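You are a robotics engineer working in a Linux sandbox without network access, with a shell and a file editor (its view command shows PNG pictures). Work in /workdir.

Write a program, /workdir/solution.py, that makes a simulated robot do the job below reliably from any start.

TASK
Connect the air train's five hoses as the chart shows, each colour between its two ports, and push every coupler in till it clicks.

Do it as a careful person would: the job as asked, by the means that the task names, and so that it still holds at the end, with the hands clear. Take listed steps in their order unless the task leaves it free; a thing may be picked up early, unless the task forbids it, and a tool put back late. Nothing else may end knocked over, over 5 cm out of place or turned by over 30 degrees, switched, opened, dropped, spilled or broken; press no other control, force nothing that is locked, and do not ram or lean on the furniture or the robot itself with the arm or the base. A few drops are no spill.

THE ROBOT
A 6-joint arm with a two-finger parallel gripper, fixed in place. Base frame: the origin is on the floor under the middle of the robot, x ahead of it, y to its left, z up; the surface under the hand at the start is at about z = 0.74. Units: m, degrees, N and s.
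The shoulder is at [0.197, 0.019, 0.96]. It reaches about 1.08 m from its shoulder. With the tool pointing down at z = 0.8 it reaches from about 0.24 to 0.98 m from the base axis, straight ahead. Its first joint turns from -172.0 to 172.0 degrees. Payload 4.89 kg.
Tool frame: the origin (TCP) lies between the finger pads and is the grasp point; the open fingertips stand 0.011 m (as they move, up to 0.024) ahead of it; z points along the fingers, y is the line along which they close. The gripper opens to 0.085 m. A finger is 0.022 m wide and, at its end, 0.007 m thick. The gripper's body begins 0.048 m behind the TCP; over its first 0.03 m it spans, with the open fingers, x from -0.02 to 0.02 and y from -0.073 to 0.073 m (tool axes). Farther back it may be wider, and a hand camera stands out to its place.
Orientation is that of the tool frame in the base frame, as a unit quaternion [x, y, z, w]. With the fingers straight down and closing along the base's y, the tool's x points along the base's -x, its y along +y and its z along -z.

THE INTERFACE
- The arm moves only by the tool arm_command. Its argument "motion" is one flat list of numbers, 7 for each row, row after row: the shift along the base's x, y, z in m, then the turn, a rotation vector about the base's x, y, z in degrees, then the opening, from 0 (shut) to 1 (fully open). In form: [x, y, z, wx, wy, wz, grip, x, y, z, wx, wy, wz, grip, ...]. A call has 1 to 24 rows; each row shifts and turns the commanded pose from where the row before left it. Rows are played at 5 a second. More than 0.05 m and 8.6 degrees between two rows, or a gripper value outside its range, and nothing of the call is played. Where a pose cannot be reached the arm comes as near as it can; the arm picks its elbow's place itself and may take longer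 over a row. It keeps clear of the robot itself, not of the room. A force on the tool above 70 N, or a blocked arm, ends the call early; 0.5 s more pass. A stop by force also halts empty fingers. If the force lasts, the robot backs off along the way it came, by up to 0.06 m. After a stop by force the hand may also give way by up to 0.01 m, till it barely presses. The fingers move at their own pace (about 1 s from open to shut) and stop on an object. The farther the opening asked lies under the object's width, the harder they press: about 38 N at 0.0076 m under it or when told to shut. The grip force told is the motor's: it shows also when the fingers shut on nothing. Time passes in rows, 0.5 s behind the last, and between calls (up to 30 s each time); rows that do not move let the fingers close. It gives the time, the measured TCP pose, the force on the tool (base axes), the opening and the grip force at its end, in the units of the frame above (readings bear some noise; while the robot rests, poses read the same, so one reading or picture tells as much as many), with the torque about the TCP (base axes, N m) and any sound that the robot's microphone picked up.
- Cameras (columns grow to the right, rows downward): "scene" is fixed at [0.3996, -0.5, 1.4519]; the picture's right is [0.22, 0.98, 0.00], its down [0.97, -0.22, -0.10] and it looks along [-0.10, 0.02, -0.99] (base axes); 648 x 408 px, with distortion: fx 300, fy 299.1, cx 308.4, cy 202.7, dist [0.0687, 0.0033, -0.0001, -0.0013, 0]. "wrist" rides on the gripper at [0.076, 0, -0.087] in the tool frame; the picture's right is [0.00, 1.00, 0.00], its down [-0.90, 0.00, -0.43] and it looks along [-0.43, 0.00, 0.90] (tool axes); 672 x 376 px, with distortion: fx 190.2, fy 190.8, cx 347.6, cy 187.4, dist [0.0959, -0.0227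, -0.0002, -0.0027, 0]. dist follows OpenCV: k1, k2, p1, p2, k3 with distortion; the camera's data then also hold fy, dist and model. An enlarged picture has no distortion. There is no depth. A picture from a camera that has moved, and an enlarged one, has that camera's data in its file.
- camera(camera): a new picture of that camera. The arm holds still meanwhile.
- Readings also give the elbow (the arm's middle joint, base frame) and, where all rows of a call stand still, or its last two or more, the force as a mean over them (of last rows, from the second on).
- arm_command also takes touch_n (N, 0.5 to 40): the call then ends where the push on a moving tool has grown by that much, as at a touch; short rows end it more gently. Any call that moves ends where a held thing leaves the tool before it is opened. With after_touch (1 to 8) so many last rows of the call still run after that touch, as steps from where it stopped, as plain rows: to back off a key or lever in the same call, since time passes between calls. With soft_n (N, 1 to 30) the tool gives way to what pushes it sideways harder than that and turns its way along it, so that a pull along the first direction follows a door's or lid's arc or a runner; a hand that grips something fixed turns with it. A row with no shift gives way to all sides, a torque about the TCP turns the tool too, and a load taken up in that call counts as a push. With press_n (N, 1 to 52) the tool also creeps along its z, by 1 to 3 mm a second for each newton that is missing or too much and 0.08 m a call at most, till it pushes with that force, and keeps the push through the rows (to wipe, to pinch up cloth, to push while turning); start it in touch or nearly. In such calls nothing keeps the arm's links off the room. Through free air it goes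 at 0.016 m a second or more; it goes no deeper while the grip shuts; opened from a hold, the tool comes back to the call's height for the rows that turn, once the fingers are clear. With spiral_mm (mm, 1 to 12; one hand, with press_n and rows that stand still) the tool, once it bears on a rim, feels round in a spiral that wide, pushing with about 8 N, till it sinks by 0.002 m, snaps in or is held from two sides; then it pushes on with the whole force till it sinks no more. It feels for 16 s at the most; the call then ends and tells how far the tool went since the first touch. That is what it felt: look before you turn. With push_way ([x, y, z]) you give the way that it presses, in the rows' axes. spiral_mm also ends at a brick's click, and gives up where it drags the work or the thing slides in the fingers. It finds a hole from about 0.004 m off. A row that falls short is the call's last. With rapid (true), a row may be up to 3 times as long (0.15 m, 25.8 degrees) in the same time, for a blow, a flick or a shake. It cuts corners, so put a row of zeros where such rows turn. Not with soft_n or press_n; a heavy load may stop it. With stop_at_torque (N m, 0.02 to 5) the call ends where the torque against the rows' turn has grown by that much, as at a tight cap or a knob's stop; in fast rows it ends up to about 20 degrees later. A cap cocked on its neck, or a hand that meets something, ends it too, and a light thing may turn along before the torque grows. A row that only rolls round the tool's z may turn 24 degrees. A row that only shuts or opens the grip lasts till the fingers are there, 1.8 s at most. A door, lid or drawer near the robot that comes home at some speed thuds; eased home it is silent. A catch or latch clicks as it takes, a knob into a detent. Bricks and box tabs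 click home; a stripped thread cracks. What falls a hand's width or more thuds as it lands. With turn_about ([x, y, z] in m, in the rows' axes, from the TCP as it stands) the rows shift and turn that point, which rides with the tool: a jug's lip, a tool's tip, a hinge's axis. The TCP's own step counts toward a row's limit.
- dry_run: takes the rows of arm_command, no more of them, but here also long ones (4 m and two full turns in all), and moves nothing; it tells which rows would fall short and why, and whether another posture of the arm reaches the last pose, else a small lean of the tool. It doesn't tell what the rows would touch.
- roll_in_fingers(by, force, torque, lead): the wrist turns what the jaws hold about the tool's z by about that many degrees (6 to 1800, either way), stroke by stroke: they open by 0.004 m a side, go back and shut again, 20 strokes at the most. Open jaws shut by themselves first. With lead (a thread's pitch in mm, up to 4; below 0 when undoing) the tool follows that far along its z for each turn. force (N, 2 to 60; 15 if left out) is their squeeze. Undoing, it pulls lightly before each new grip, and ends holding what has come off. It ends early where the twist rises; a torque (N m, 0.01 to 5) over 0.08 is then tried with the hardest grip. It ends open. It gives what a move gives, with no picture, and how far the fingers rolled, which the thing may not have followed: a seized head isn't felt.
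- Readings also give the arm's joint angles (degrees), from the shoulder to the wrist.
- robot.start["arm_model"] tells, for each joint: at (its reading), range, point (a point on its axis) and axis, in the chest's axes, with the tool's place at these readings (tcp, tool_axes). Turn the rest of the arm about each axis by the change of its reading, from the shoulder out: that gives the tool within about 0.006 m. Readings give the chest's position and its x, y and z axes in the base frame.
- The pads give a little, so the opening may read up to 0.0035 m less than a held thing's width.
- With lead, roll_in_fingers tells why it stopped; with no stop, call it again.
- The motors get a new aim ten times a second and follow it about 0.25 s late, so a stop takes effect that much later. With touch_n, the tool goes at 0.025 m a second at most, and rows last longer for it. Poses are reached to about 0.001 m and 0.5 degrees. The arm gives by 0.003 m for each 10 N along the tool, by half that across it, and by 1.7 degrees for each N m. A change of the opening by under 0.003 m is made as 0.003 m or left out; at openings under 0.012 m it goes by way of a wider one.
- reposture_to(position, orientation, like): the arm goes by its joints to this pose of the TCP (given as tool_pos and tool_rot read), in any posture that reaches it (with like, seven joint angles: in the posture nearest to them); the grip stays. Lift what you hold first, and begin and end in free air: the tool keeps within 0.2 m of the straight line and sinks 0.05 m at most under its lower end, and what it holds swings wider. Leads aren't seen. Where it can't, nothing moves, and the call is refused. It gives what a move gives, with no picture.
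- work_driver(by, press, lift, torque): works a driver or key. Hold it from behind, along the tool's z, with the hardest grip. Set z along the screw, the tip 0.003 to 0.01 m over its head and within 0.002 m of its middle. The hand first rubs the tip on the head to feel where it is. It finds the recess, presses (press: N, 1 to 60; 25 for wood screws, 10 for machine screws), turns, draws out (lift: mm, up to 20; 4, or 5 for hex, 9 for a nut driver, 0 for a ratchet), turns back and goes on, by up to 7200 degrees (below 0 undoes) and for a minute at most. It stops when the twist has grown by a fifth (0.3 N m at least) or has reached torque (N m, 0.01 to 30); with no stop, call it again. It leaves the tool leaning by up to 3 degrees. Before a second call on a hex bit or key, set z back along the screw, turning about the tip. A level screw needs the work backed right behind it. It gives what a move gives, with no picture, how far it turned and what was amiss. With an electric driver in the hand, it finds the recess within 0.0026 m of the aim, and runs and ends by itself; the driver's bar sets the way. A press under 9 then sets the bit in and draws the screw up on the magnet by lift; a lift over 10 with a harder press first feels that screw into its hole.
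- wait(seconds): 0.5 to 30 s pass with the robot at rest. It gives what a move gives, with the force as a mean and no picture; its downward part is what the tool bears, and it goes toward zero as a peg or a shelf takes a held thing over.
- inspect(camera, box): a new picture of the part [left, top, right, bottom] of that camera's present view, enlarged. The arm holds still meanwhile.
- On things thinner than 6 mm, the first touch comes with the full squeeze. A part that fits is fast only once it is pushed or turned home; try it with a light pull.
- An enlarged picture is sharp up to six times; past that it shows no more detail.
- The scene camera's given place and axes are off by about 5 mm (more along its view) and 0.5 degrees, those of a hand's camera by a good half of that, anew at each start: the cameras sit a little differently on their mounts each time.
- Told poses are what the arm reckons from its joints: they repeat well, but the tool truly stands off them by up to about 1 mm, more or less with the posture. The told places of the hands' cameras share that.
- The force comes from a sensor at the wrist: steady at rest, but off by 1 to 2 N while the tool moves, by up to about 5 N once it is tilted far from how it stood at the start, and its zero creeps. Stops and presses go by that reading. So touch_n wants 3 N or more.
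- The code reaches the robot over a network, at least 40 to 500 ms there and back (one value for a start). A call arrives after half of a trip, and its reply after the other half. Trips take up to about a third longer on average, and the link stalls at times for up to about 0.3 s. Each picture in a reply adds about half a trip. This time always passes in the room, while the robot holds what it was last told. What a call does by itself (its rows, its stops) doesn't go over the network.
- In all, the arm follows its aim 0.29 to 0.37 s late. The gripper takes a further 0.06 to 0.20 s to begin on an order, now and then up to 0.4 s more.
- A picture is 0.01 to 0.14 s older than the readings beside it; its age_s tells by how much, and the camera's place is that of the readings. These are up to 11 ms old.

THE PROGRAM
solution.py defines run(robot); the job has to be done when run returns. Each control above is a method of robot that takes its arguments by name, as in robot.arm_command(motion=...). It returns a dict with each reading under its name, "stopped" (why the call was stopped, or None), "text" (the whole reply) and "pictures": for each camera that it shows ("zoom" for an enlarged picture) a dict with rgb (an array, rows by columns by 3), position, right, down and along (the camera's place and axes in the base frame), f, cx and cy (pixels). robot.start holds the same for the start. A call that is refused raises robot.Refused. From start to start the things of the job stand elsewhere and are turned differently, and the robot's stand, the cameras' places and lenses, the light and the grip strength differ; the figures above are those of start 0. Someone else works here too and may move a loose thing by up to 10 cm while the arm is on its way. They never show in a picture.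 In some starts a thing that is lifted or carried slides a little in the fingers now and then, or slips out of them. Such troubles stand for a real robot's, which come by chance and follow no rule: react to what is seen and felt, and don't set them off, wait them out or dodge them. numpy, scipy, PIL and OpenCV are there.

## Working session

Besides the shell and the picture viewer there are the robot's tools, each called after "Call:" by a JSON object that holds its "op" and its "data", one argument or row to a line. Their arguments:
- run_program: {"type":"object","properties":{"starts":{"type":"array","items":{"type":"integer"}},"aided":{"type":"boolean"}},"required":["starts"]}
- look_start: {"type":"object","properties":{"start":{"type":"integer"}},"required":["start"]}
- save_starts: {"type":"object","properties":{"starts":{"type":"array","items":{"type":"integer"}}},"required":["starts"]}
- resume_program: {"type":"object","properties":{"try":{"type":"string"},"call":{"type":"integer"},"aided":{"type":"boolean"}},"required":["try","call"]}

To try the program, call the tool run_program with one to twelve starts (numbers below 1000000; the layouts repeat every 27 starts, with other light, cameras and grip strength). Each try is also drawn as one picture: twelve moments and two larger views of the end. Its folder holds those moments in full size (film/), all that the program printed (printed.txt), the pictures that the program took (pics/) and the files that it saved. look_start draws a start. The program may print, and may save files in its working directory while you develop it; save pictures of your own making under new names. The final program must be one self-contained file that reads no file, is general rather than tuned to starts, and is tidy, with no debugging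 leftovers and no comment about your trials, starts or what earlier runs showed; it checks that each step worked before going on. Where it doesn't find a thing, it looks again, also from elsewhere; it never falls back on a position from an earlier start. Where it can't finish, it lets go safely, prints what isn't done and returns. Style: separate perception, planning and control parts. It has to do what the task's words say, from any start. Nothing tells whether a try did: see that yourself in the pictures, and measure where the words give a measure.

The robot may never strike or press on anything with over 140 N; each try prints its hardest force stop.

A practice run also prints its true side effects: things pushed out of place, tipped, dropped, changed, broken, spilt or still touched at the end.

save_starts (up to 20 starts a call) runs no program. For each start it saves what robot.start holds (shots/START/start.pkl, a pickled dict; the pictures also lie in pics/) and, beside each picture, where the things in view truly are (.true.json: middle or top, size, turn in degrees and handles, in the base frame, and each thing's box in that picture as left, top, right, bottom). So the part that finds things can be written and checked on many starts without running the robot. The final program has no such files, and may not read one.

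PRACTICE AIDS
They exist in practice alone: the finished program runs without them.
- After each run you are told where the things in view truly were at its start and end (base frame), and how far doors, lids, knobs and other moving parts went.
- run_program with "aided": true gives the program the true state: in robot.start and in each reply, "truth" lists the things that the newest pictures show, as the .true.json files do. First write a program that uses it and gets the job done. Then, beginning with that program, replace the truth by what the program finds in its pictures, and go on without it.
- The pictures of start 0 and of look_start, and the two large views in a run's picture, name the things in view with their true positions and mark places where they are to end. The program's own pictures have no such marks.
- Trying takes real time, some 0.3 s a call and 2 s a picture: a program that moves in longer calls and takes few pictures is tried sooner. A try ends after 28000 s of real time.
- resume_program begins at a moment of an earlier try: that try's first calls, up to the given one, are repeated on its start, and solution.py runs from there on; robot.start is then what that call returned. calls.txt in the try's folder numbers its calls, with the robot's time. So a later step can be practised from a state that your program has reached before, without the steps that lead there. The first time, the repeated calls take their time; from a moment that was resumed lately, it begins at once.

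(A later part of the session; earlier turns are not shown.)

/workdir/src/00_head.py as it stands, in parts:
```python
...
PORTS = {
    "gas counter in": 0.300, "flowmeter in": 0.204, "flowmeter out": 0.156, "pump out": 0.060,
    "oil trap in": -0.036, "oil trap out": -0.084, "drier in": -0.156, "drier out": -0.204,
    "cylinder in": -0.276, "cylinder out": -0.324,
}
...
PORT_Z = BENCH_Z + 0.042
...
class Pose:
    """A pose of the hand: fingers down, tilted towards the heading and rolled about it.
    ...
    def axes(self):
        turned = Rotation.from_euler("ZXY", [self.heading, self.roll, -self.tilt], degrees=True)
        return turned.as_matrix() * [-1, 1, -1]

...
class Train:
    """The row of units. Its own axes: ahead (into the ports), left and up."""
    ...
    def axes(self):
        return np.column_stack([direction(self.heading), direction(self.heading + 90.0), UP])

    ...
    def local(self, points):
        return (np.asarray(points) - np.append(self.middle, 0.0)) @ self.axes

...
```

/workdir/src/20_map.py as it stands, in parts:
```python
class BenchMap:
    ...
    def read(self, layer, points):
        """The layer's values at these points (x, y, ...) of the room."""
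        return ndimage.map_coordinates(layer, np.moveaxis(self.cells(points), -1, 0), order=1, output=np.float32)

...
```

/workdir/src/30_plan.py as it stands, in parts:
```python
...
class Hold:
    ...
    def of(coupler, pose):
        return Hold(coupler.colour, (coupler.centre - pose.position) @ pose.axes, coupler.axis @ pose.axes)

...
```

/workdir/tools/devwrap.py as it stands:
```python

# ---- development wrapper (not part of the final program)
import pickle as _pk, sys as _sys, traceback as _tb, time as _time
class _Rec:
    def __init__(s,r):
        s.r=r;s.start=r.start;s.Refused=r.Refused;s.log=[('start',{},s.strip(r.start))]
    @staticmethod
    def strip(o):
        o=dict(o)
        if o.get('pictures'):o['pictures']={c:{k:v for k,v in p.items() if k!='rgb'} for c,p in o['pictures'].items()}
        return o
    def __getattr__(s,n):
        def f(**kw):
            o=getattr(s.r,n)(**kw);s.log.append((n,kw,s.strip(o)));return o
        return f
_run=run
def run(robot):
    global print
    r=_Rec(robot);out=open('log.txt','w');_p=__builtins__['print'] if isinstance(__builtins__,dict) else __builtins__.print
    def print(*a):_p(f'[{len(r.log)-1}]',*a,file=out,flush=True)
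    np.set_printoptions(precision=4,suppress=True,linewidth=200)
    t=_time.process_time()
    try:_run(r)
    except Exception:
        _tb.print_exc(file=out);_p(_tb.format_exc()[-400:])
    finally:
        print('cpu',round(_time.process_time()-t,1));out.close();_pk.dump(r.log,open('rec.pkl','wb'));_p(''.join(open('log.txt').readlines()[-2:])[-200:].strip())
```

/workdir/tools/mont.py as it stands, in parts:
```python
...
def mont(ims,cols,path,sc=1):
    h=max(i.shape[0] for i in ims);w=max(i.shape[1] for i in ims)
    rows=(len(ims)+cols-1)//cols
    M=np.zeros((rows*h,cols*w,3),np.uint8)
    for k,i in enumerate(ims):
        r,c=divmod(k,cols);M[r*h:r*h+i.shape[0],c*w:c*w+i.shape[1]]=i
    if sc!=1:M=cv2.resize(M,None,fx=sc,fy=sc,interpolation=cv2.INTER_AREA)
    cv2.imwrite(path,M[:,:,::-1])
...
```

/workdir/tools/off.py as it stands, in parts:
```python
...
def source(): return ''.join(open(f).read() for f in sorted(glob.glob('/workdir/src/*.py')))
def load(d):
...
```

```bash
cd /workdir && cat tools/off.py tools/seq.py tools/lg.sh tools/build.sh; ls runs; tools/lg.sh runs/013_start2 runs/013_start4
```

```text
import pickle,glob,sys,os,cv2,numpy as np
sys.path.insert(0,'/workdir/tools');from mont import mont
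np.set_printoptions(precision=4,suppress=True,linewidth=200)
def source(): return ''.join(open(f).read() for f in sorted(glob.glob('/workdir/src/*.py')))
def load(d):
    log=pickle.load(open(f'{d}/rec.pkl','rb'))
    files=sorted(f for f in glob.glob(f'{d}/pics/*_zoom.png'))
    n=sum(1 for _,_,o in log if 'zoom' in o.get('pictures',{}))
    files=files[len(files)-n:];k=0
    for name,kw,o in log:
        for c,p in o.get('pictures',{}).items():
            if c=='zoom':p['rgb']=cv2.imread(files[k])[:,:,::-1].copy();p['file']=files[k];k+=1
            else:p['rgb']=cv2.imread(f'{d}/pics/000_{c}.png')[:,:,::-1].copy()
    return log
def zooms(log): return [(i,o['pictures']['zoom']) for i,(n,kw,o) in enumerate(log) if 'zoom' in o.get('pictures',{})]
PAL={'red':(255,0,0),'yellow':(255,230,0),'green':(0,200,0),'blue':(0,60,255),'black':(0,0,0)}
def paint(maps):
    im=np.full(maps['red'].shape+(3,),255.)
    for k,c in PAL.items(): im+=maps[k][...,None]*(np.array(c)-255)
    return np.clip(im,0,255).astype(np.uint8)
# usage: seq.py run out.png cols [first last]  : ortho pictures of every survey
import sys,re;sys.path.insert(0,'/workdir/tools')
from off import *
exec(source())
d=sys.argv[1];log=load(d)
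t=open(f'{d}/log.txt').read()
m=re.search(r'middle=array\(\[(.*?)\]\), heading=np.float64\((.*?)\)\) \[(.*?)\]',t)
train=Train(np.array(eval(m[1])),float(m[2]));mount=np.array(m[3].split(),float)
ends={int(a):b for a,b in re.findall(r'\[(\d+)\] end (\w+ [a-z ]+)',t)}
lo,hi=(int(sys.argv[4]),int(sys.argv[5])) if len(sys.argv)>4 else (0,9999)
ims=[]
for i,lab in ends.items():
    if not lo<=i<=hi: continue
    vs=[View(log[k][2]['pictures']['zoom'],mount) for k in (i-1,i)]
    a,l=np.meshgrid(np.arange(0.02,-0.40,-0.002),np.arange(0.5,-0.55,-0.002),indexing='ij')
    P=train.place(0,0,0)+np.stack([a,l,a*0+0.746],-1)@train.axes.T
    im=np.zeros(a.shape+(3,),np.uint8)
    for v in vs[::-1]:
        s=v.shows(P);im[s]=v.sample(v.picture['rgb'],P)[s]
    im=np.ascontiguousarray(im[:,:,::-1]);cv2.putText(im,f'{i} next: {lab}',(3,200),0,0.45,(0,0,255),1)
    ims.append(im)
c=int(sys.argv[3])
while len(ims)%c: ims.append(ims[0]*0)
cv2.imwrite(sys.argv[2],np.vstack([np.hstack(ims[k:k+c]) for k in range(0,len(ims),c)]))
#!/bin/bash
# compact log
for d in "$@"; do echo "== $d"; grep -v '] train' $d/log.txt | sed -E -e 's/Trying again: (the )?/!/' -e 's/ +/ /g' -e 's/\[ /[/g' -e 's/ \]/]/g' -e "s/'//g" -e 's/ it sank and.*//' -e 's/ off [-0-9. ]+\[.*/ off/' -e 's/ 0.7641\]/]/' -e 's/ was \[[^]]*\] [-0-9.]+//' | awk '/\] (end|lost)/{printf "\n%s",$0;next}{sub(/^\[[0-9]+\]/,"");printf " |%s",$0}END{print ""}'; done
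#!/bin/bash
cd /workdir
if [ "$1" = final ]; then cat src/*.py | grep -v '# DEV$' > solution.py; else cat src/*.py $1 tools/devwrap.py > solution.py; fi
python3 -m py_compile solution.py
002_start1
004_start0
005_start0
006_start0
007_start0
008_start0
009_start0
010_start1
010_start14
010_start17
010_start19
010_start20
010_start25
010_start4
010_start8
011_start0
011_start5
011_start9
012_start9
013_start0
013_start12
013_start2
013_start3
013_start4
013_start5
013_start8
013_start9
== runs/013_start2

[15] end yellow cylinder out [-0.016 -0.21] 105 0.96 rrbbggyykk | draw to [-0.1371 -0.2798] 135 | !there is no room to take the yellow hose.
[24] end yellow cylinder out [-0.018 -0.208] 105 0.96 rrbbggyykk | draw to [-0.1288 -0.2681] 132 | !there is no room to take the yellow hose.
[33] end yellow cylinder out [-0.016 -0.21] 105 0.96 rrbbggyykk | draw to [-0.1371 -0.2798] 135 | !there is no room to take the yellow hose.
[42] end green flowmeter out [-0.058 0.008] -98 0.93 rrbbggyykk | draw to [-0.1461 -0.0305] -113 | !there is no room to take the green hose.
[51] end green flowmeter out [-0.058 0.008] -98 0.94 rrbbggyykk | draw to [-0.1461 -0.0305] -113 | !there is no room to take the green hose.
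[60] end green flowmeter out [-0.058 0.008] -98 0.92 rrbbggyykk | draw to [-0.1461 -0.0305] -113 | !there is no room to take the green hose. | off
[70] end red drier in [-0.196 0.204] -120 0.98 rrbbggyykk | direct 0.83 | held [-0.1 -0.6 20.6] 12.7 0.72 | push [snap] [14.7 -0.3 1.2]
[85] end red pump out [-0.018 -0.156] -8 0.66 rbggyykk | draw to [-0.1082 -0.3028] -47 | hose 13 [-0.0999 -0.1334]
[99] end red pump out [-0.066 -0.288] -15 0.99 rbggyykk | sliding 0.91 0.034 | held [-4.3 -0.4 20.9] 24.0 0.49 | push [] [6.2 -0. 0.7] | held [-6. -0.5 22.5] 22.9 0.59 | push [] [4.3 0.8 0.6] None | off | held [-5.5 -0.4 22.8] 24.0 0.53 | push [] [5.4 -0.1 0.7] | !red coupler didnt go into pump out and was laid down.
[137] end red pump out [-0.1 -0.328] -30 0.79 rbggyykk | direct 0.77 | held [-5.4 -0.4 21.2] 24.7 0.48 | push [] [4.1 1. 0.8] | held [-6.8 -0.8 22.7] 22.9 0.6 | push [] [5.4 0.1 0.5] | held [-6.8 -0.8 23.1] 23.6 0.54 | !red coupler didnt go into pump out and was laid down.
[166] end red pump out [-0.126 -0.356] -38 0.72 rbbggyykk | direct 0.77 | held [-2.8 -0.7 20.7] 24.6 0.47 | push [] [4.2 0.9 0.7] | held [-5. -0.4 22.2] 22.0 0.59 | push [] [5.8 -0. -0.3] | held [-4.4 -0.5 22.6] 23.2 0.51 | push [] [10. 0.2 -1.7] | !red coupler didnt go into pump out and was laid down.
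[199] end red pump out [-0.16 -0.374] -53 0.71 rbbggyykk | direct 0.76 | held [-5.3 -0.3 21.2] 24.8 0.47 | push [] [6.4 -0.5 0.4] | held [-7.6 -0.2 23.] 22.9 0.61 | push [] [3.5 -0.7 -0.1] None | off | held [-7.3 -0.3 23.5] 25.4 0.54 | !red coupler didnt go into pump out and was laid down.
[229] end red pump out [-0.196 -0.392] -68 0.64 rbbggyykk | direct 0.77 | held [-5. -0.5 21.9] 24.3 0.5 | push [] [7. -0.4 0.2] | held [-6.5 -0.5 23.2] 22.8 0.59 | !red coupler didnt go into pump out and was laid down.
[253] end red pump out [-0.218 -0.396] -75 0.65 rbbggyykk | direct 0.76 | held [-4.9 -0.3 21.5] 24.4 0.49 | push [] [5.2 0.1 0.8] | held [-6.1 -0.5 22.8] 22.9 0.59 | push [] [4. 1. 0.9] | held [-6.8 -0.5 23.5] 22.8 0.57 | !red coupler didnt go into pump out and was laid down.
[282] end red pump out [-0.222 -0.396] -75 0.63 rbbggyykk | direct 0.76 | held [-4.5 -0.5 21.2] 24.4 0.48 | push [] [4.3 -0.6 0.5] | held [-6.5 -0.3 22.7] 23.0 0.58 | push [] [11. -0.2 -0.9] | held [-6. -0.4 23.2] 20.7 0.61 | !red coupler didnt go into pump out and was laid down.
[311] end red pump out [-0.158 -0.382] -53 0.67 rbbggyykk | direct 0.77 | held [-2.3 -0.3 20.5] 25.0 0.47 | push [] [4.2 0.9 0.9] | held [-3.6 -0.3 21.6] 23.4 0.55 | push [] [4. 0.8 0.9] | held [-3.3 -0.6 22.] 24.8 0.5 | push [] [8.5 0.3 -1.6] | !red coupler didnt go into pump out and was laid down.
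[344] end red pump out [-0.194 -0.396] -68 0.65 rbbggyykk | direct 0.77 | held [-3.8 -0.7 21.3] 24.1 0.5 | push [] [6.6 -0.1 0.7] | held [-4.7 -0.3 22.5] 23.1 0.56 | push [] [4.1 1. 0.9] | held [-4.8 -0.2 23.] 24.7 0.5 | push [] [7.3 0.2 0.5] | !red coupler didnt go into pump out and was laid down.
[377] end red pump out [-0.198 -0.398] -68 0.66 rbbggyykk | direct 0.76 | held [-4.9 -0.4 21.3] 24.2 0.5 | push [] [9.1 -1.5 -0.7] | held [-6.3 -0.5 22.5] 22.8 0.58 | push [] [3.8 1.1 0.9] | held [-6.5 -0.3 23.1] 24.3 0.53 | !red coupler didnt go into pump out and was laid down.
[406] end red pump out [-0.194 -0.398] -68 0.65 rbbggyykk | direct 0.77 | held [-3.3 -0.5 20.8] 24.7 0.49 | push [] [6.1 0.1 0.3] | held [-5.3 -0.5 22.3] 23.9 0.54 | push [] [4. 1. 1.] | held [-6. -0.4 23.4] 22.7 0.57 | !red coupler didnt go into pump out and was laid down.
[435] end red pump out [-0.23 -0.412] -83 0.64 rbbggyykk | direct 0.79 | held [-1.9 -0.5 20.4] 23.6 0.48 | push [] [5.4 -0.1 1.] | held [-3.5 -0.7 21.9] 22.2 0.56 | push [] [4.3 0.6 0.8] | held [-3.5 -0.5 22.3] 23.4 0.52 | push [] [9.5 -0.2 -1.6] | !red coupler didnt go into pump out and was laid down.
[468] end blue drier out [-0.204 -0.17] 67 0.83 rbbggyykk | direct 0.77 | held [-1.2 -0.3 19.6] 9.8 0.71 | push [] [9. 0.2 0.8] | held [-1.3 -0.3 20.2] 8.5 0.72 | push [snap] [13.5 -0.9 -0.3]
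[487] end blue flowmeter in [-0.2 -0.006] 67 0.93 rbggyykk | direct 0.77 | held [-2.1 -0.7 20.1] 12.8 0.68 | push [snap] [12.3 -0.3 0.8]
[502] end black gas counter in [-0.238 0.13] -83 0.91 rggyykk | direct 0.85 | !arm didnt get where it should.
[513] end black gas counter in [-0.242 0.122] -83 0.92 rggyykk | direct 0.85 | held [-2.1 -0.5 20.5] 12.7 0.78 | push [snap] [12. -0.3 0.]
[527] end black oil trap out [-0.28 0.126] -90 0.95 rggyyk | direct 0.84 | held [-2.1 -0.4 20.2] 12.4 0.79 | push [] [9.9 -0.1 1.1] | held [-1.3 -0.7 20.5] 10.1 0.79 | push [snap] [11.6 0.1 0.2]
[546] end red pump out [-0.054 -0.352] -23 0.95 rggyy | sliding 0.89 0.034 | held [-0.8 -0.5 20.9] 20.4 0.49 | push [] [4.9 0.9 0.7] | held [-1.1 -0.6 21.4] 20.6 0.56 | push [] [6.2 -0. 1.1] | held [-1.1 -0.7 21.8] 20.1 0.59 | push [] [8.1 -0.3 0.6] | !red coupler didnt go into pump out and was laid down. | Not done: green to flowmeter out, red to pump out, yellow to oil trap in, green to cylinder in, yellow to cylinder out. | cpu 96.3
== runs/013_start4

[15] end green flowmeter out [-0.068 0.178] -113 0.89 rrbbggyykk | draw to [-0.1023 0.1273] -116 | !there is no room to take the green hose.
[24] end green flowmeter out [-0.068 0.178] -113 0.88 rrbbggyykk | draw to [-0.1023 0.1273] -116 | !there is no room to take the green hose.
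[33] end green flowmeter out [-0.068 0.178] -113 0.89 rrbbggyykk | draw to [-0.1023 0.1273] -116 | !there is no room to take the green hose.
[42] end red pump out [-0.084 0.02] -90 0.99 rrbbggyykk | direct 0.82 | off | held [-3.2 -0.7 20.5] 12.9 0.66 | push [snap] [11.1 -0.1 1.3]
[57] end red drier in [-0.126 0.006] -68 0.94 rbbggyykk | direct 0.82 | held [-3.4 -0.1 20.4] 14.0 0.64 | push [] [7. -0.2 1.1] | held [-4.2 -0.2 21.3] 14.5 0.64 | push [] [6.9 0.1 0.9] | held [-4.1 -0.4 21.8] 14.9 0.64 | push [] [7. 0.2 1.1] | !red coupler didnt go into drier in and was laid down.
[88] end red drier in [-0.016 0.028] 0 0.89 rbbggyykk | draw to [-0.0667 -0.1405] -42 | hose 4 [-0.0565 0.0293]
[102] end red drier in [-0.07 -0.144] -53 0.93 rbbggyykk | direct 0.82 | held [-1.6 -0.2 20.] 12.5 0.69 | push [snap] [10.7 0.1 1.]
[116] end yellow cylinder out [-0.128 -0.126] 82 0.94 bbggyykk | sliding 0.77 0.034 | held [-5.7 -0.2 20.5] 17.0 0.95 | push [snap] [11.7 -0.2 2.5]
[134] end yellow oil trap in [-0.158 -0.194] 67 0.97 bbggykk | direct 0.86 | held [-5.2 0. 20.4] 16.4 0.94 | push [snap] [14.1 0.4 2.]
[148] end black gas counter in [-0.204 0.036] -105 0.89 bbggkk | sliding 0.65 0.034 | held [-8.5 -0.3 20.8] 8.8 0.77 | push [] [6.4 -0.1 0.8] | held [-8.3 -0.6 21.5] 11.0 0.75 | push [snap] [17.1 -0.7 -1.9]
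[172] end black oil trap out [-0.214 0.13] -75 0.94 bbggk | direct 0.84 | held [-2.6 -0.4 20.2] 12.7 0.77 | push [] [8.8 -0.3 1.] | held [-3. 0.1 20.8] 12.5 0.77 | push [snap] [11.6 -0. 1.2]
[191] end blue drier out [-0.294 -0.024] 120 0.94 bbgg | draw to [-0.1767 -0.0276] 93 | hose 17 [-0.2396 -0.1137]
[206] end blue drier out [-0.172 -0.016] 90 0.92 bbgg | direct 0.74 | held [-5.9 -0.4 20.9] 18.9 0.52 | push [] [5.4 0.1 0.8] | held [-5.8 -0.4 21.5] 19.1 0.59 | push [] [5.3 -0.2 0.6] | held [-6. -0.6 22.] 19.2 0.58 | push [] [5.6 0.1 0.7] | !blue coupler didnt go into drier out and was laid down.
[237] end blue drier out [-0.18 -0.034] 90 0.97 bbgg | direct 0.73 | held [-4.9 -0.3 20.6] 20.4 0.5 | push [] [4.4 -0.7 0.6] | held [-5.6 -0.5 21.7] 20.0 0.58 | push [] [4.7 -0.9 0.9] | held [-6.6 -0.3 22.4] 20.3 0.56 | push [] [7.4 -0.1 0.5] | !blue coupler didnt go into drier out and was laid down.
[268] end blue drier out [-0.178 -0.032] 90 0.95 bbgg | direct 0.73 | held [-5.4 -0.4 20.9] 19.7 0.52 | push [] [5.1 0.4 0.9] | held [-6.3 -0.4 21.8] 19.9 0.57 | push [] [7.9 -0.1 0.7] | held [-6.9 -0.2 22.8] 19.5 0.58 | push [] [6.7 -0.2 0.9] | !blue coupler didnt go into drier out and was laid down.
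[299] end green flowmeter out [-0.068 0.178] -113 0.92 bbgg | draw to [-0.0894 0.1219] -113 | !there is no room to take the green hose.
[308] end green flowmeter out [-0.068 0.178] -113 0.93 bbgg | draw to [-0.0895 0.122] -113 | !there is no room to take the green hose.
[317] end green flowmeter out [-0.068 0.178] -113 0.93 bbgg | draw to [-0.0895 0.122] -113 | !there is no room to take the green hose.
[326] end blue drier out [-0.176 -0.032] 90 0.95 bbgg | direct 0.73 | held [-5.6 -0.5 20.9] 20.9 0.49 | push [] [5. 0.1 0.7] | held [-6.4 -0.4 22.1] 20.6 0.55 | push [] [5.2 0.6 1.] | held [-6.9 -0.1 22.9] 18.7 0.63 | push [] [4. 0.9 0.8] | !blue coupler didnt go into drier out and was laid down.
[357] end blue drier out [-0.176 -0.03] 90 0.95 bbgg | direct 0.73 | held [-4.3 -0.3 20.7] 21.1 0.5 | push [] [5.2 -0.1 0.9] | held [-5.4 -0.3 21.8] 20.9 0.55 | push [] [4.8 -0.3 0.4] | held [-6.4 -0.7 22.8] 21.2 0.55 | push [] [7.2 -0.1 0.5] | !blue coupler didnt go into drier out and was laid down.
[388] end blue drier out [-0.176 -0.03] 90 0.96 bbgg | direct 0.73 | held [-6. -0.5 21.2] 21.6 0.48 | push [] [8.2 0.4 0.6] | held [-7.7 -0. 22.5] 19.7 0.61 | push [] [4. 1. 0.9] | held [-7.8 -0.4 23.] 21.6 0.51 | push [] [7.8 -0.1 0.7] | !blue coupler didnt go into drier out and was laid down.
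[419] end green flowmeter out [-0.068 0.178] -113 0.94 bbgg | draw to [-0.0895 0.122] -113 | !there is no room to take the green hose.
[428] end green flowmeter out [-0.068 0.178] -113 0.94 bbgg | draw to [-0.0895 0.122] -113 | !there is no room to take the green hose.
[437] end green flowmeter out [-0.068 0.178] -113 0.93 bbgg | draw to [-0.0895 0.122] -113 | !there is no room to take the green hose.
[446] end blue drier out [-0.176 -0.03] 90 0.97 bbgg | direct 0.72 | held [-5.1 -0.6 20.7] 19.7 0.53 | push [] [6.2 -0.2 0.9] | held [-6.1 -0.7 21.7] 19.1 0.6 | push [] [5.2 0.1 0.8] | held [-6.4 -0.5 22.2] 19.8 0.58 | push [] [8.1 -0.1 0.7] | !blue coupler didnt go into drier out and was laid down.
[477] end blue drier out [-0.174 -0.03] 90 0.97 bbgg | direct 0.72 | held [-6.2 -0.6 21.] 20.0 0.52 | push [] [4.9 -0.9 0.8] | held [-7.4 -0.6 22.] 19.6 0.58 | push [] [4.7 -0.3 0.9] | held [-7.2 -0.6 22.5] 20.8 0.53 | push [] [5.9 0.1 0.8] | !blue coupler didnt go into drier out and was laid down. | Not done: blue to flowmeter in, green to flowmeter out, blue to drier out, green to cylinder in. | cpu 71.2
```

```bash
cd /workdir && grep -n held runs/013_start2/log.txt | head -8; grep -n held runs/013_start4/log.txt | head -16; cat tools/mont.py; cat tools/devwrap.py
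```

```text
23:[78]    held [-0.1 -0.6 20.6] 12.7 was [-2.   0.  20.5] 13.4 0.72
30:[111]    held [-4.3 -0.4 20.9] 24.0 was [-2.1  0.  19.9] 12.9 0.49
32:[116]    held [-6.  -0.5 22.5] 22.9 was [-4.3 -0.4 20.9] 24.0 0.59
35:[122]    held [-5.5 -0.4 22.8] 24.0 was [-6.  -0.5 22.5] 22.9 0.53
40:[145]    held [-5.4 -0.4 21.2] 24.7 was [-2.5  0.  19.9] 13.8 0.48
42:[150]    held [-6.8 -0.8 22.7] 22.9 was [-5.4 -0.4 21.2] 24.7 0.6
44:[155]    held [-6.8 -0.8 23.1] 23.6 was [-6.8 -0.8 22.7] 22.9 0.54
48:[174]    held [-2.8 -0.7 20.7] 24.6 was [-1.4  0.  19.5] 13.4 0.47
14:[50]    held [-3.2 -0.7 20.5] 12.9 was [-2.   0.  19.6] 13.3 0.66
18:[64]    held [-3.4 -0.1 20.4] 14.0 was [-1.8  0.  19.4] 13.3 0.64
20:[69]    held [-4.2 -0.2 21.3] 14.5 was [-3.4 -0.1 20.4] 14.0 0.64
22:[74]    held [-4.1 -0.4 21.8] 14.9 was [-4.2 -0.2 21.3] 14.5 0.64
30:[109]    held [-1.6 -0.2 20. ] 12.5 was [-1.4  0.  19.3] 13.0 0.69
34:[127]    held [-5.7 -0.2 20.5] 17.0 was [-2.4  0.  19.9] 13.1 0.95
38:[141]    held [-5.2  0.  20.4] 16.4 was [-2.3  0.  19.7] 13.2 0.94
42:[160]    held [-8.5 -0.3 20.8] 8.8 was [-2.1  0.  19.4] 13.3 0.77
44:[165]    held [-8.3 -0.6 21.5] 11.0 was [-8.5 -0.3 20.8] 8.8 0.75
48:[179]    held [-2.6 -0.4 20.2] 12.7 was [-2.   0.  19.6] 12.9 0.77
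50:[184]    held [-3.   0.1 20.8] 12.5 was [-2.6 -0.4 20.2] 12.7 0.77
57:[213]    held [-5.9 -0.4 20.9] 18.9 was [-2.1  0.  19.6] 13.1 0.52
59:[218]    held [-5.8 -0.4 21.5] 19.1 was [-5.9 -0.4 20.9] 18.9 0.59
61:[223]    held [-6.  -0.6 22. ] 19.2 was [-5.8 -0.4 21.5] 19.1 0.58
66:[244]    held [-4.9 -0.3 20.6] 20.4 was [-1.8  0.  19.6] 13.1 0.5
68:[249]    held [-5.6 -0.5 21.7] 20.0 was [-4.9 -0.3 20.6] 20.4 0.58
import pickle,sys,numpy as np,cv2
def mont(ims,cols,path,sc=1):
    h=max(i.shape[0] for i in ims);w=max(i.shape[1] for i in ims)
    rows=(len(ims)+cols-1)//cols
    M=np.zeros((rows*h,cols*w,3),np.uint8)
    for k,i in enumerate(ims):
        r,c=divmod(k,cols);M[r*h:r*h+i.shape[0],c*w:c*w+i.shape[1]]=i
    if sc!=1:M=cv2.resize(M,None,fx=sc,fy=sc,interpolation=cv2.INTER_AREA)
    cv2.imwrite(path,M[:,:,::-1])
if __name__=='__main__':
  for cam in('scene','wrist'):
    for b in range(3):
        ims=[]
        for s in range(b*9,b*9+9):
            d=pickle.load(open(f'shots/{s}/start.pkl','rb'))
            im=d['pictures'][cam]['rgb'].copy();cv2.putText(im,str(s),(5,25),0,0.9,(255,0,255),2);ims.append(im)
        mont(ims,3,f'view/{cam}{b}.png')

# ---- development wrapper (not part of the final program)
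import pickle as _pk, sys as _sys, traceback as _tb, time as _time
class _Rec:
    def __init__(s,r):
        s.r=r;s.start=r.start;s.Refused=r.Refused;s.log=[('start',{},s.strip(r.start))]
    @staticmethod
    def strip(o):
        o=dict(o)
        if o.get('pictures'):o['pictures']={c:{k:v for k,v in p.items() if k!='rgb'} for c,p in o['pictures'].items()}
        return o
    def __getattr__(s,n):
        def f(**kw):
            o=getattr(s.r,n)(**kw);s.log.append((n,kw,s.strip(o)));return o
        return f
_run=run
def run(robot):
    global print
    r=_Rec(robot);out=open('log.txt','w');_p=__builtins__['print'] if isinstance(__builtins__,dict) else __builtins__.print
    def print(*a):_p(f'[{len(r.log)-1}]',*a,file=out,flush=True)
    np.set_printoptions(precision=4,suppress=True,linewidth=200)
    t=_time.process_time()
    try:_run(r)
    except Exception:
        _tb.print_exc(file=out);_p(_tb.format_exc()[-400:])
    finally:
        print('cpu',round(_time.process_time()-t,1));out.close();_pk.dump(r.log,open('rec.pkl','wb'));_p(''.join(open('log.txt').readlines()[-2:])[-200:].strip())
```

```bash
cd /workdir && cat > tools/held.py <<'EOF'
# usage: held.py out.png cols run:call ...  : in-hand pictures
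import sys,re;sys.path.insert(0,'/workdir/tools')
from off import *
ims=[];logs={}
for a in sys.argv[3:]:
    d,i=a.split(':');i=int(i)
    if d not in logs: logs[d]=load('runs/'+d)
    im=logs[d][i][2]['pictures']['zoom']['rgb'].copy()
    cv2.putText(im,a,(5,20),0,0.6,(255,0,255),2);ims.append(im)
print(ims[0].shape)
mont(ims,int(sys.argv[2]),sys.argv[1])
EOF
python3 tools/held.py view/a.png 2 013_start2:78 013_start2:111 013_start4:213 013_start4:127
```

```text
(378, 672, 3)
```

View /workdir/view/a.png

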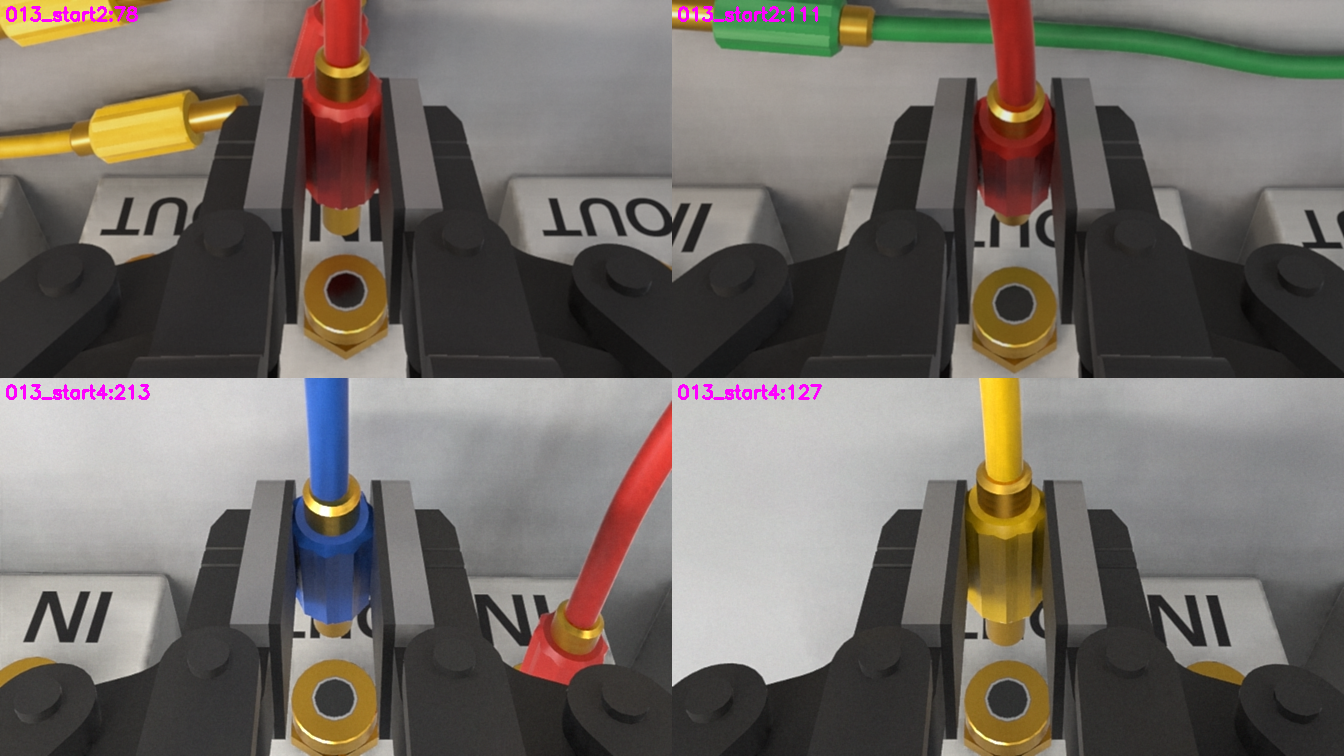

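```bash
cd /workdir && cat > /tmp/t1.py <<'EOF'
import sys,re;sys.path.insert(0,'/workdir/tools')
from off import *
exec(source())
log=load('runs/013_start2')
o=log[111][2]
for t in o['truth']: print(t)
print(log[111][1]); print({k:v for k,v in log[110][2].items() if k not in('truth','pictures')})
EOF
python3 /tmp/t1.py
```

```text
{'name': 'red hose', 'centre': [0.415, -0.439, 0.764], 'corners': [[0.341, -0.359, 0.743], [0.321, -0.395, 0.745], [0.449, -0.614, 0.782], [0.571, -0.429, 0.788]], 'top_z': 0.793}
{'name': 'red coupler', 'centre': [0.465, -0.629, 0.782], 'size': [0.015, 0.015, 0.047], 'yaw': -54.0, 'tilt': 90, 'foot_top_z': [0.774, 0.79]}
{'name': 'red coupler', 'centre': [0.586, -0.445, 0.784], 'size': [0.015, 0.015, 0.047], 'yaw': 95.0, 'tilt': 77, 'foot_top_z': [0.77, 0.798]}
{'name': 'blue hose', 'centre': [0.17, -0.535, 0.744], 'corners': [[0.052, -0.564, 0.743], [0.064, -0.594, 0.743], [0.302, -0.507, 0.748], [0.293, -0.466, 0.748]], 'top_z': 0.748}
{'name': 'blue coupler', 'centre': [0.313, -0.459, 0.748], 'size': [0.015, 0.015, 0.047], 'yaw': 111.0, 'tilt': 90, 'foot_top_z': [0.74, 0.755]}
{'name': 'blue coupler', 'centre': [0.322, -0.5, 0.748], 'size': [0.015, 0.015, 0.047], 'yaw': 111.0, 'tilt': 90, 'foot_top_z': [0.74, 0.755]}
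{'name': 'green hose', 'centre': [0.654, -0.365, 0.744], 'corners': [[0.534, -0.434, 0.747], [0.561, -0.467, 0.747], [0.76, -0.31, 0.743], [0.738, -0.279, 0.743]], 'top_z': 0.747}
{'name': 'green coupler', 'centre': [0.518, -0.448, 0.747], 'size': [0.015, 0.015, 0.047], 'yaw': 129.0, 'tilt': 90, 'foot_top_z': [0.74, 0.755]}
{'name': 'green coupler', 'centre': [0.544, -0.481, 0.747], 'size': [0.015, 0.015, 0.047], 'yaw': -52.0, 'tilt': 90, 'foot_top_z': [0.74, 0.755]}
{'name': 'yellow hose', 'centre': [0.318, -0.776, 0.744], 'corners': [[0.377, -0.653, 0.747], [0.24, -0.873, 0.743], [0.264, -0.885, 0.743], [0.413, -0.674, 0.747]], 'top_z': 0.747}
{'name': 'yellow coupler', 'centre': [0.387, -0.634, 0.747], 'size': [0.015, 0.015, 0.047], 'yaw': -72.0, 'tilt': 90, 'foot_top_z': [0.74, 0.755]}
{'name': 'yellow coupler', 'centre': [0.424, -0.656, 0.747], 'size': [0.015, 0.015, 0.047], 'yaw': 153.0, 'tilt': 90, 'foot_top_z': [0.74, 0.755]}
{'name': 'black hose', 'centre': [0.576, -0.126, 0.744], 'corners': [[0.634, -0.02, 0.743], [0.482, -0.225, 0.747], [0.514, -0.251, 0.748], [0.661, -0.037, 0.743]], 'top_z': 0.748}
{'name': 'black coupler', 'centre': [0.47, -0.243, 0.747], 'size': [0.015, 0.015, 0.047], 'yaw': 145.0, 'tilt': 90, 'foot_top_z': [0.74, 0.755]}
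{'name': 'black coupler', 'centre': [0.501, -0.269, 0.748], 'size': [0.015, 0.015, 0.047], 'yaw': -36.0, 'tilt': 90, 'foot_top_z': [0.74, 0.755]}
{'camera': 'wrist', 'box': [254, 185, 441, 289]}
{'stopped': None, 'text': "time: 212.8\ntool_pos: [0.5787, -0.438, 0.8005]\ntool_rot: [0.38, 0.918, -0.045, 0.105]\ncontact_force: [-0.5, 0.2, 0.3]\nmoment: [-0.05, -0.06, 0.03]\nfinger_gap: 0.0149\nfinger_force: 42.4\njoint angles: [-52.1, 35.9, 0.0, 101.9, 150.8, 88.6, -6.9]\nelbow: [0.219, -0.192, 1.3039]\njoints allow a turn about the tool's z of: [180.0, -160.0]\nchest position: [0.0002, 0.0001, 0.9601]\nchest axes: [[1.0, 0.0, 0.0], [0.0, 1.0, 0.0], [0.0, 0.0, 1.0]]", 'time': 212.8, 'tool_pos': [0.5787, -0.438, 0.8005], 'tool_rot': [0.38, 0.918, -0.045, 0.105], 'contact_force': [-0.5, 0.2, 0.3], 'moment': [-0.05, -0.06, 0.03], 'finger_gap': 0.0149, 'finger_force': 42.4, 'joint angles': [-52.1, 35.9, 0.0, 101.9, 150.8, 88.6, -6.9], 'elbow': [0.219, -0.192, 1.3039], "joints allow a turn about the tool's z of": [180.0, -160.0], 'chest position': [0.0002, 0.0001, 0.9601], 'chest axes': [[1.0, 0.0, 0.0], [0.0, 1.0, 0.0], [0.0, 0.0, 1.0]]}
```

```bash
cd /workdir && cat > /tmp/t1.py <<'EOF'
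import sys,re;sys.path.insert(0,'/workdir/tools')
from off import *
exec(source())
def show(d,lo,hi,col):
    log=load(d)
    for i in range(lo,hi):
        n,kw,o=log[i]
        s=f'{i} {n} '+(f"{len(kw['motion'])//7}r " if 'motion' in kw else '')
        if 'tool_pos' in o:
            p=Pose.of(np.array(o['tool_pos']),Rotation.from_quat(o['tool_rot']).as_matrix())
            s+=f"{p.position} h{p.heading:.0f} t{p.tilt:.0f} F{o['contact_force']} M{(np.array(o['moment'])@p.axes).round(2)} gap {o['finger_gap']}"
        if 'truth' in o:
            s+=' | '+' '.join(f"{t['centre']} t{t['tilt']}" for t in o['truth'] if t['name']==col+' coupler')
        print(s)
show('runs/013_start2',137,156,'red')
show('runs/013_start4',206,224,'blue')
show('runs/013_start4',42,52,'red')
EOF
python3 /tmp/t1.py
```

```text
137 inspect  | [0.465, -0.629, 0.782] t91 [0.281, -0.687, 0.75] t75
138 arm_command 16r [ 0.2897 -0.7302  0.9044] h-75 t-0 F[-0.3, 0.5, 0.6] M[-0.01 -0.07 -0.02] gap 0.0224 | [0.465, -0.629, 0.782] t91 [0.281, -0.687, 0.75] t75
139 inspect  | [0.465, -0.629, 0.782] t91 [0.281, -0.687, 0.75] t75
140 arm_command 7r [ 0.2783 -0.6777  0.7809] h-82 t13 F[0.0, 0.6, 1.1] M[-0.03 -0.02  0.01] gap 0.0224 | [0.465, -0.629, 0.782] t91 [0.281, -0.687, 0.75] t75
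141 arm_command 6r [ 0.2784 -0.6778  0.7658] h-82 t13 F[-0.4, 0.7, 2.7] M[-0.05 -0.07  0.01] gap 0.0224 | [0.465, -0.629, 0.782] t91 [0.281, -0.687, 0.75] t75
142 arm_command 1r [ 0.2784 -0.6777  0.766 ] h-82 t13 F[-0.4, 0.6, 3.5] M[-0.07 -0.08  0.02] gap 0.0149 | [0.465, -0.629, 0.782] t91 [0.28, -0.687, 0.749] t76
143 arm_command 24r [ 0.5372 -0.4708  0.8792] h-50 t14 F[-0.4, 0.7, 0.0] M[ 0.04 -0.13  0.02] gap 0.0149 | [0.465, -0.629, 0.782] t91 [0.544, -0.478, 0.863] t76
144 arm_command 8r [ 0.5778 -0.438   0.7998] h-45 t14 F[-0.7, 0.6, 0.4] M[ 0.01 -0.15 -0.  ] gap 0.0149 | [0.465, -0.629, 0.782] t91 [0.585, -0.445, 0.783] t77
145 inspect  | [0.465, -0.629, 0.782] t91 [0.585, -0.445, 0.783] t77
146 arm_command 4r [ 0.5913 -0.4506  0.7982] h-45 t24 F[-0.1, 1.1, -0.2] M[ 0.14 -0.14  0.01] gap 0.0149 | [0.465, -0.629, 0.782] t91 [0.6, -0.459, 0.784] t86
147 arm_command 1r [ 0.6049 -0.4627  0.7987] h-46 t21 F[-2.1, 2.3, -0.1] M[ 0.04 -0.26 -0.03] gap 0.0149 | [0.465, -0.629, 0.782] t91 [0.613, -0.471, 0.784] t84
148 arm_command 5r [ 0.5916 -0.4496  0.7986] h-46 t21 F[0.0, 0.5, -0.1] M[ 0.05 -0.07  0.  ] gap 0.0149 | [0.465, -0.629, 0.782] t91 [0.6, -0.458, 0.784] t84
149 arm_command 2r [ 0.5748 -0.4344  0.7998] h-45 t24 F[-0.2, 0.5, -0.3] M[ 0.07 -0.11  0.01] gap 0.0149 | [0.465, -0.629, 0.782] t91 [0.584, -0.443, 0.785] t87
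150 inspect  | [0.465, -0.629, 0.782] t91 [0.584, -0.443, 0.785] t87
151 arm_command 4r [ 0.5916 -0.4508  0.7995] h-45 t23 F[-0.4, 1.1, 0.1] M[ 0.11 -0.14 -0.  ] gap 0.0149 | [0.465, -0.629, 0.782] t91 [0.6, -0.459, 0.785] t86
152 arm_command 1r [ 0.6043 -0.4631  0.7994] h-45 t21 F[-2.5, 1.8, 2.6] M[ 0.07 -0.29  0.01] gap 0.0149 | [0.465, -0.629, 0.782] t91 [0.613, -0.471, 0.784] t84
153 arm_command 5r [ 0.5911 -0.4494  0.7992] h-45 t20 F[0.1, 1.0, 0.5] M[ 0.14 -0.1   0.01] gap 0.0149 | [0.465, -0.629, 0.782] t91 [0.6, -0.458, 0.784] t84
154 arm_command 2r [ 0.5741 -0.4332  0.7997] h-45 t23 F[-0.2, 0.1, 0.1] M[ 0.02 -0.06  0.01] gap 0.0149 | [0.465, -0.629, 0.782] t91 [0.583, -0.442, 0.785] t86
155 inspect  | [0.465, -0.629, 0.782] t91 [0.583, -0.442, 0.785] t86
206 inspect  | [0.309, -0.298, 0.748] t89 [0.416, -0.377, 0.749] t82
207 arm_command 17r [ 0.4456 -0.3468  0.9041] h45 t0 F[0.1, 0.6, 0.0] M[0.04 0.06 0.  ] gap 0.0223 | [0.309, -0.298, 0.748] t89 [0.416, -0.377, 0.749] t82
208 inspect  | [0.309, -0.298, 0.748] t89 [0.416, -0.377, 0.749] t82
209 arm_command 7r [ 0.4093 -0.383   0.7816] h42 t13 F[-0.2, 0.9, 0.0] M[0.11 0.04 0.01] gap 0.0223 | [0.309, -0.298, 0.748] t89 [0.416, -0.377, 0.749] t82
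210 arm_command 6r [ 0.409  -0.3839  0.7658] h42 t13 F[0.0, 0.9, 0.0] M[ 0.1   0.05 -0.  ] gap 0.0223 | [0.309, -0.298, 0.748] t89 [0.416, -0.377, 0.749] t82
211 arm_command 1r [ 0.4091 -0.384   0.766 ] h42 t13 F[0.3, 0.4, 0.9] M[ 0.1   0.05 -0.01] gap 0.0148 | [0.309, -0.298, 0.748] t89 [0.417, -0.378, 0.749] t82
212 arm_command 23r [ 0.3585 -0.5907  0.8004] h-45 t13 F[0.7, -0.5, -0.1] M[-0.    0.08 -0.  ] gap 0.0148 | [0.292, -0.297, 0.748] t90 [0.366, -0.598, 0.783] t82
213 inspect  | [0.292, -0.297, 0.748] t90 [0.366, -0.598, 0.783] t82
214 arm_command 4r [ 0.3727 -0.604   0.7995] h-45 t19 F[0.2, 0.0, -0.9] M[ 0.01 -0.06 -0.  ] gap 0.0148 | [0.294, -0.298, 0.748] t90 [0.381, -0.613, 0.783] t88
215 arm_command 1r [ 0.3842 -0.6157  0.7998] h-45 t17 F[-0.5, 2.2, -1.6] M[ 0.01 -0.1  -0.02] gap 0.0148 | [0.295, -0.298, 0.748] t90 [0.392, -0.624, 0.783] t86
216 arm_command 5r [ 0.3702 -0.6022  0.7997] h-45 t17 F[0.8, -0.3, -0.4] M[0.02 0.07 0.01] gap 0.0148 | [0.294, -0.298, 0.748] t90 [0.378, -0.61, 0.783] t86
217 arm_command 2r [ 0.3549 -0.5865  0.7998] h-45 t19 F[1.1, -0.4, 0.1] M[0.03 0.12 0.01] gap 0.0148 | [0.292, -0.298, 0.748] t90 [0.363, -0.595, 0.784] t88
218 inspect  | [0.292, -0.298, 0.748] t90 [0.363, -0.595, 0.783] t88
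219 arm_command 4r [ 0.3725 -0.6049  0.7999] h-45 t19 F[0.6, 0.2, -0.5] M[ 0.06 -0.01  0.01] gap 0.0148 | [0.294, -0.298, 0.748] t90 [0.381, -0.613, 0.784] t88
220 arm_command 1r [ 0.384  -0.6162  0.7998] h-45 t17 F[-1.0, 1.2, -1.6] M[-0.05 -0.01 -0.01] gap 0.0148 | [0.295, -0.299, 0.748] t90 [0.392, -0.624, 0.783] t86
221 arm_command 5r [ 0.3703 -0.6024  0.7999] h-45 t17 F[0.7, -0.7, -1.2] M[-0.03  0.07  0.01] gap 0.0148 | [0.295, -0.299, 0.748] t90 [0.378, -0.61, 0.783] t86
222 arm_command 2r [ 0.3552 -0.5865  0.8006] h-45 t19 F[1.1, -0.8, -0.6] M[0.   0.14 0.01] gap 0.0148 | [0.294, -0.298, 0.748] t90 [0.364, -0.595, 0.784] t88
223 inspect  | [0.294, -0.298, 0.748] t90 [0.364, -0.595, 0.784] t88
42 inspect  | [0.468, -0.389, 0.747] t90 [0.498, -0.419, 0.747] t90
43 arm_command 17r [ 0.468  -0.4465  0.9056] h-135 t0 F[0.7, 0.5, 0.1] M[ 0.03 -0.1  -0.01] gap 0.0216 | [0.468, -0.389, 0.747] t90 [0.498, -0.419, 0.747] t90
44 inspect  | [0.468, -0.389, 0.747] t90 [0.498, -0.419, 0.747] t90
45 arm_command 7r [ 0.505  -0.4103  0.7831] h-135 t13 F[0.2, -0.2, -0.1] M[ 0.05  0.01 -0.02] gap 0.0216 | [0.468, -0.389, 0.747] t90 [0.498, -0.419, 0.747] t90
46 arm_command 2r [ 0.5052 -0.413   0.782 ] h-135 t13 F[0.4, 0.3, 0.6] M[ 0.02 -0.04 -0.04] gap 0.0216 | [0.468, -0.389, 0.747] t90 [0.498, -0.419, 0.747] t90
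47 arm_command 6r [ 0.5053 -0.4131  0.7658] h-135 t13 F[0.7, -0.1, 0.6] M[ 0.06 -0.06 -0.04] gap 0.0216 | [0.468, -0.389, 0.747] t90 [0.498, -0.419, 0.747] t90
48 arm_command 1r [ 0.5053 -0.413   0.766 ] h-135 t13 F[0.6, 0.0, 1.2] M[ 0.06 -0.04 -0.03] gap 0.0148 | [0.468, -0.389, 0.747] t90 [0.499, -0.42, 0.747] t90
49 arm_command 23r [ 0.5452 -0.4043  0.8001] h-45 t14 F[0.2, 0.0, -0.3] M[-0.01 -0.02  0.  ] gap 0.0151 | [0.465, -0.392, 0.748] t90 [0.552, -0.411, 0.782] t90
50 inspect  | [0.465, -0.392, 0.748] t90 [0.552, -0.411, 0.782] t90
51 arm_command 4r [ 0.5625 -0.4202  0.8005] h-45 t13 F[0.0, 0.6, -0.5] M[ 0.05 -0.1   0.01] gap 0.0151 | [0.465, -0.392, 0.748] t90 [0.57, -0.427, 0.782] t90
```

```bash
cd /workdir && cat > /tmp/t2.py <<'EOF'
import sys,re,pickle,glob;sys.path.insert(0,'/workdir/tools')
from off import *
exec(source())
def P(o): return Pose.of(np.array(o['tool_pos']),Rotation.from_quat(o['tool_rot']).as_matrix())
rows=[]
for d in sorted(glob.glob('runs/013_*')):
    log=pickle.load(open(d+'/rec.pkl','rb'))
    t=open(f'{d}/log.txt').read()
    m=re.search(r'middle=array\(\[(.*?)\]\), heading=np.float64\((.*?)\)\) \[(.*?)\]',t)
    train=Train(np.array(eval(m[1])),float(m[2]))
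    for i,(n,kw,o) in enumerate(log):
        if 'spiral_mm' in kw:
            b=log[i-1][2];pb,pa=P(b),P(o)
            def cp(o,p):
                c=[t for t in o['truth'] if t['name'].endswith('coupler')]
                c=min(c,key=lambda t:np.linalg.norm(t['centre']-(p.position+0.02*p.axes[:,2])))
                return c
            c0,c1=cp(b,pb),cp(o,pa)
            l0=train.local(c0['centre']);l1=train.local(c1['centre'])
            port=min(PORTS,key=lambda k:abs(PORTS[k]-l0[1]))
            first=log[i-3][0]=='arm_command' and log[i-4][1].get('motion') is not None and len(log[i-3][1]['motion'])>7*3
            rows.append((('snap' in str(o.get('heard'))),c0['tilt'],c1['tilt'],round(pb.tilt,1),round(pa.tilt-pb.tilt,1),round(pa.heading-pb.heading,1),round(pa.roll-pb.roll,1),round((l0[1]-PORTS[port])*1e3,1),round((l0[2]-PORT_Z)*1e3,1),round(l1[0]*1e3,1),round(o['time']-b['time'],1),kw['press_n'],d[14:],i,c0['name'][:3]))
rows.sort(key=lambda r:(r[1],r[0]))
import collections
for k in sorted({r[1] for r in rows}):
    rr=[r for r in rows if r[1]==k];print('tilt',k,sum(r[0] for r in rr),'/',len(rr))
for r in rows:
    if r[1]>=89 and not r[0]: print(*r)
print()
for r in [r for r in rows if r[0]][::5]: print(*r)
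log=pickle.load(open('runs/013_start4/rec.pkl','rb'));print(log[66][1],log[66][2]['text'][:700])
EOF
python3 /tmp/t2.py
```

```text
tilt 85 0 / 2
tilt 86 0 / 12
tilt 87 0 / 19
tilt 88 0 / 47
tilt 89 7 / 26
tilt 90 34 / 40
tilt 91 1 / 1
tilt 93 5 / 5
tilt 94 5 / 5
tilt 95 2 / 2
False 89 88 12.4 -8.6 -0.1 1.0 -0.1 0.0 -11.6 8.7 26.0 0 368 blu
False 89 86 16.4 -4.1 -0.6 0.1 1.6 1.0 -13.6 6.6 26.0 12 97 gre
False 89 86 15.8 -4.9 -0.3 0.2 0.9 2.0 -13.6 7.1 28.0 12 102 gre
False 89 85 14.3 -5.9 -0.5 0.1 1.6 2.0 -13.6 7.8 30.0 12 107 gre
False 89 85 17.4 -3.8 -0.7 0.2 0.9 1.0 -13.6 7.0 26.0 12 130 gre
False 89 85 17.3 -3.6 0.2 0.1 2.3 2.0 -13.6 4.9 28.0 12 135 gre
False 89 87 20.3 -2.0 -0.5 -0.5 1.6 3.0 -13.6 4.4 26.0 12 163 gre
False 89 87 11.3 -4.1 0.0 -0.3 1.1 1.0 -13.6 4.5 28.0 12 503 red
False 89 87 10.4 -6.5 0.2 -0.1 0.4 1.0 -13.6 4.9 30.0 12 508 red
False 89 87 12.1 -3.2 -0.2 1.4 -0.3 1.0 -13.6 4.0 26.0 12 530 red
False 89 87 11.2 -7.4 -0.5 -0.2 0.4 1.0 -13.6 7.0 28.0 12 535 red
False 89 86 23.1 -3.6 0.3 0.6 0.7 3.0 -11.3 7.7 28.0 2 297 red
False 89 87 9.5 -3.5 -0.4 -0.3 1.6 0.0 -10.7 4.8 26.0 2 477 blu
False 89 87 14.1 -2.9 0.3 0.4 -0.4 0.0 -12.9 4.9 26.0 4 66 red
False 89 87 14.5 -3.0 -0.4 -0.5 0.3 1.0 -12.9 4.7 28.0 4 71 red
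False 89 87 14.9 -3.8 -0.5 -0.7 1.0 1.0 -12.9 4.8 30.0 4 76 red
False 89 87 12.0 -9.1 0.1 0.6 -1.3 0.0 -13.3 8.0 26.0 8 200 blu
False 89 87 17.2 -2.7 -0.2 -0.5 -1.8 1.0 -14.2 4.4 26.0 9 181 red
False 89 86 17.5 -8.8 -0.1 0.2 -2.5 2.0 -14.2 8.9 28.0 9 186 red
False 90 86 10.4 -6.8 -0.3 -0.9 1.5 1.0 -12.9 7.4 26.0 12 478 red
False 90 88 12.6 -2.8 -0.3 0.1 1.1 1.0 -12.9 4.2 26.0 12 498 red
False 90 87 12.3 -5.6 -0.2 0.9 0.4 0.0 -9.9 7.2 26.0 2 536 bla
False 90 88 12.6 -3.1 0.2 0.8 0.4 0.0 -11.4 4.6 26.0 4 181 bla
False 90 88 12.6 -4.5 -0.1 0.0 -1.0 0.0 -12.4 5.3 26.0 5 169 blu
False 90 87 12.6 -8.9 0.1 -0.5 -1.3 1.0 -14.4 7.9 26.0 9 69 gre

True 89 87 10.1 -3.4 -0.4 0.5 0.5 1.0 -9.2 5.7 26.0 0 53 gre
True 89 88 11.8 -4.3 0.0 0.2 -2.0 -1.0 -9.7 5.3 26.0 8 102 red
True 90 88 13.1 -3.5 -0.1 -0.3 1.2 0.0 -9.3 5.1 26.0 12 589 bla
True 90 89 13.0 -3.8 -0.1 0.1 0.1 0.0 -9.4 5.5 26.0 3 52 red
True 90 88 12.9 -4.1 -0.2 -0.3 1.3 0.0 -10.0 5.1 26.0 3 156 bla
True 90 88 12.7 -3.7 0.4 0.3 -0.6 1.0 -10.4 5.3 26.0 5 81 red
True 90 87 9.8 -3.9 0.3 -1.1 1.1 1.0 -10.5 4.6 26.0 5 216 blu
True 90 87 12.6 -3.8 0.0 -0.1 -1.3 0.0 -9.7 5.3 26.0 8 186 blu
True 90 90 12.7 -4.4 -0.3 0.2 -3.1 -1.0 -9.3 6.9 26.0 9 326 bla
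True 93 89 14.5 -6.4 -0.1 0.6 -2.8 0.0 -10.2 5.7 26.0 9 88 yel
True 94 90 16.6 -8.0 -0.0 -0.1 0.1 0.0 -9.1 6.5 26.0 3 85 yel
{'motion': [0.0, 0.0, 0.0, 0.0, 0.0, 0.0, 0.0], 'press_n': 26.0, 'spiral_mm': 5.0, 'push_way': [0.7076900583593936, -0.7065230224835409, 0.0]} time: 134.4
tool_pos: [0.4206, -0.5847, 0.8015]
tool_rot: [0.381, 0.92, -0.034, 0.091]
contact_force: [-0.9, 1.4, -1.0]
mean force: [-4.44, 5.72, 0.66]
moment: [-0.13, -0.02, -0.01]
finger_gap: 0.0148
finger_force: 45.0
joint angles: [-71.5, 36.7, 0.0, 98.7, 145.2, 84.7, -26.1]
elbow: [0.147, -0.238, 1.301]
joints allow a turn about the tool's z of: [200.0, -150.0]
the tool went since the first touch: [0.0048, -0.0051, 0.0011]
chest position: [-0.0, -0.0001, 0.9599]
chest axes: [[1.0, 0.0, 0.0], [0.0, 1.0, 0.0], [0.0, 0.0, 1.0]]
stopped in row 1: it sank and bears again, or is held from two sides; the commanded pose is now the measured one
```

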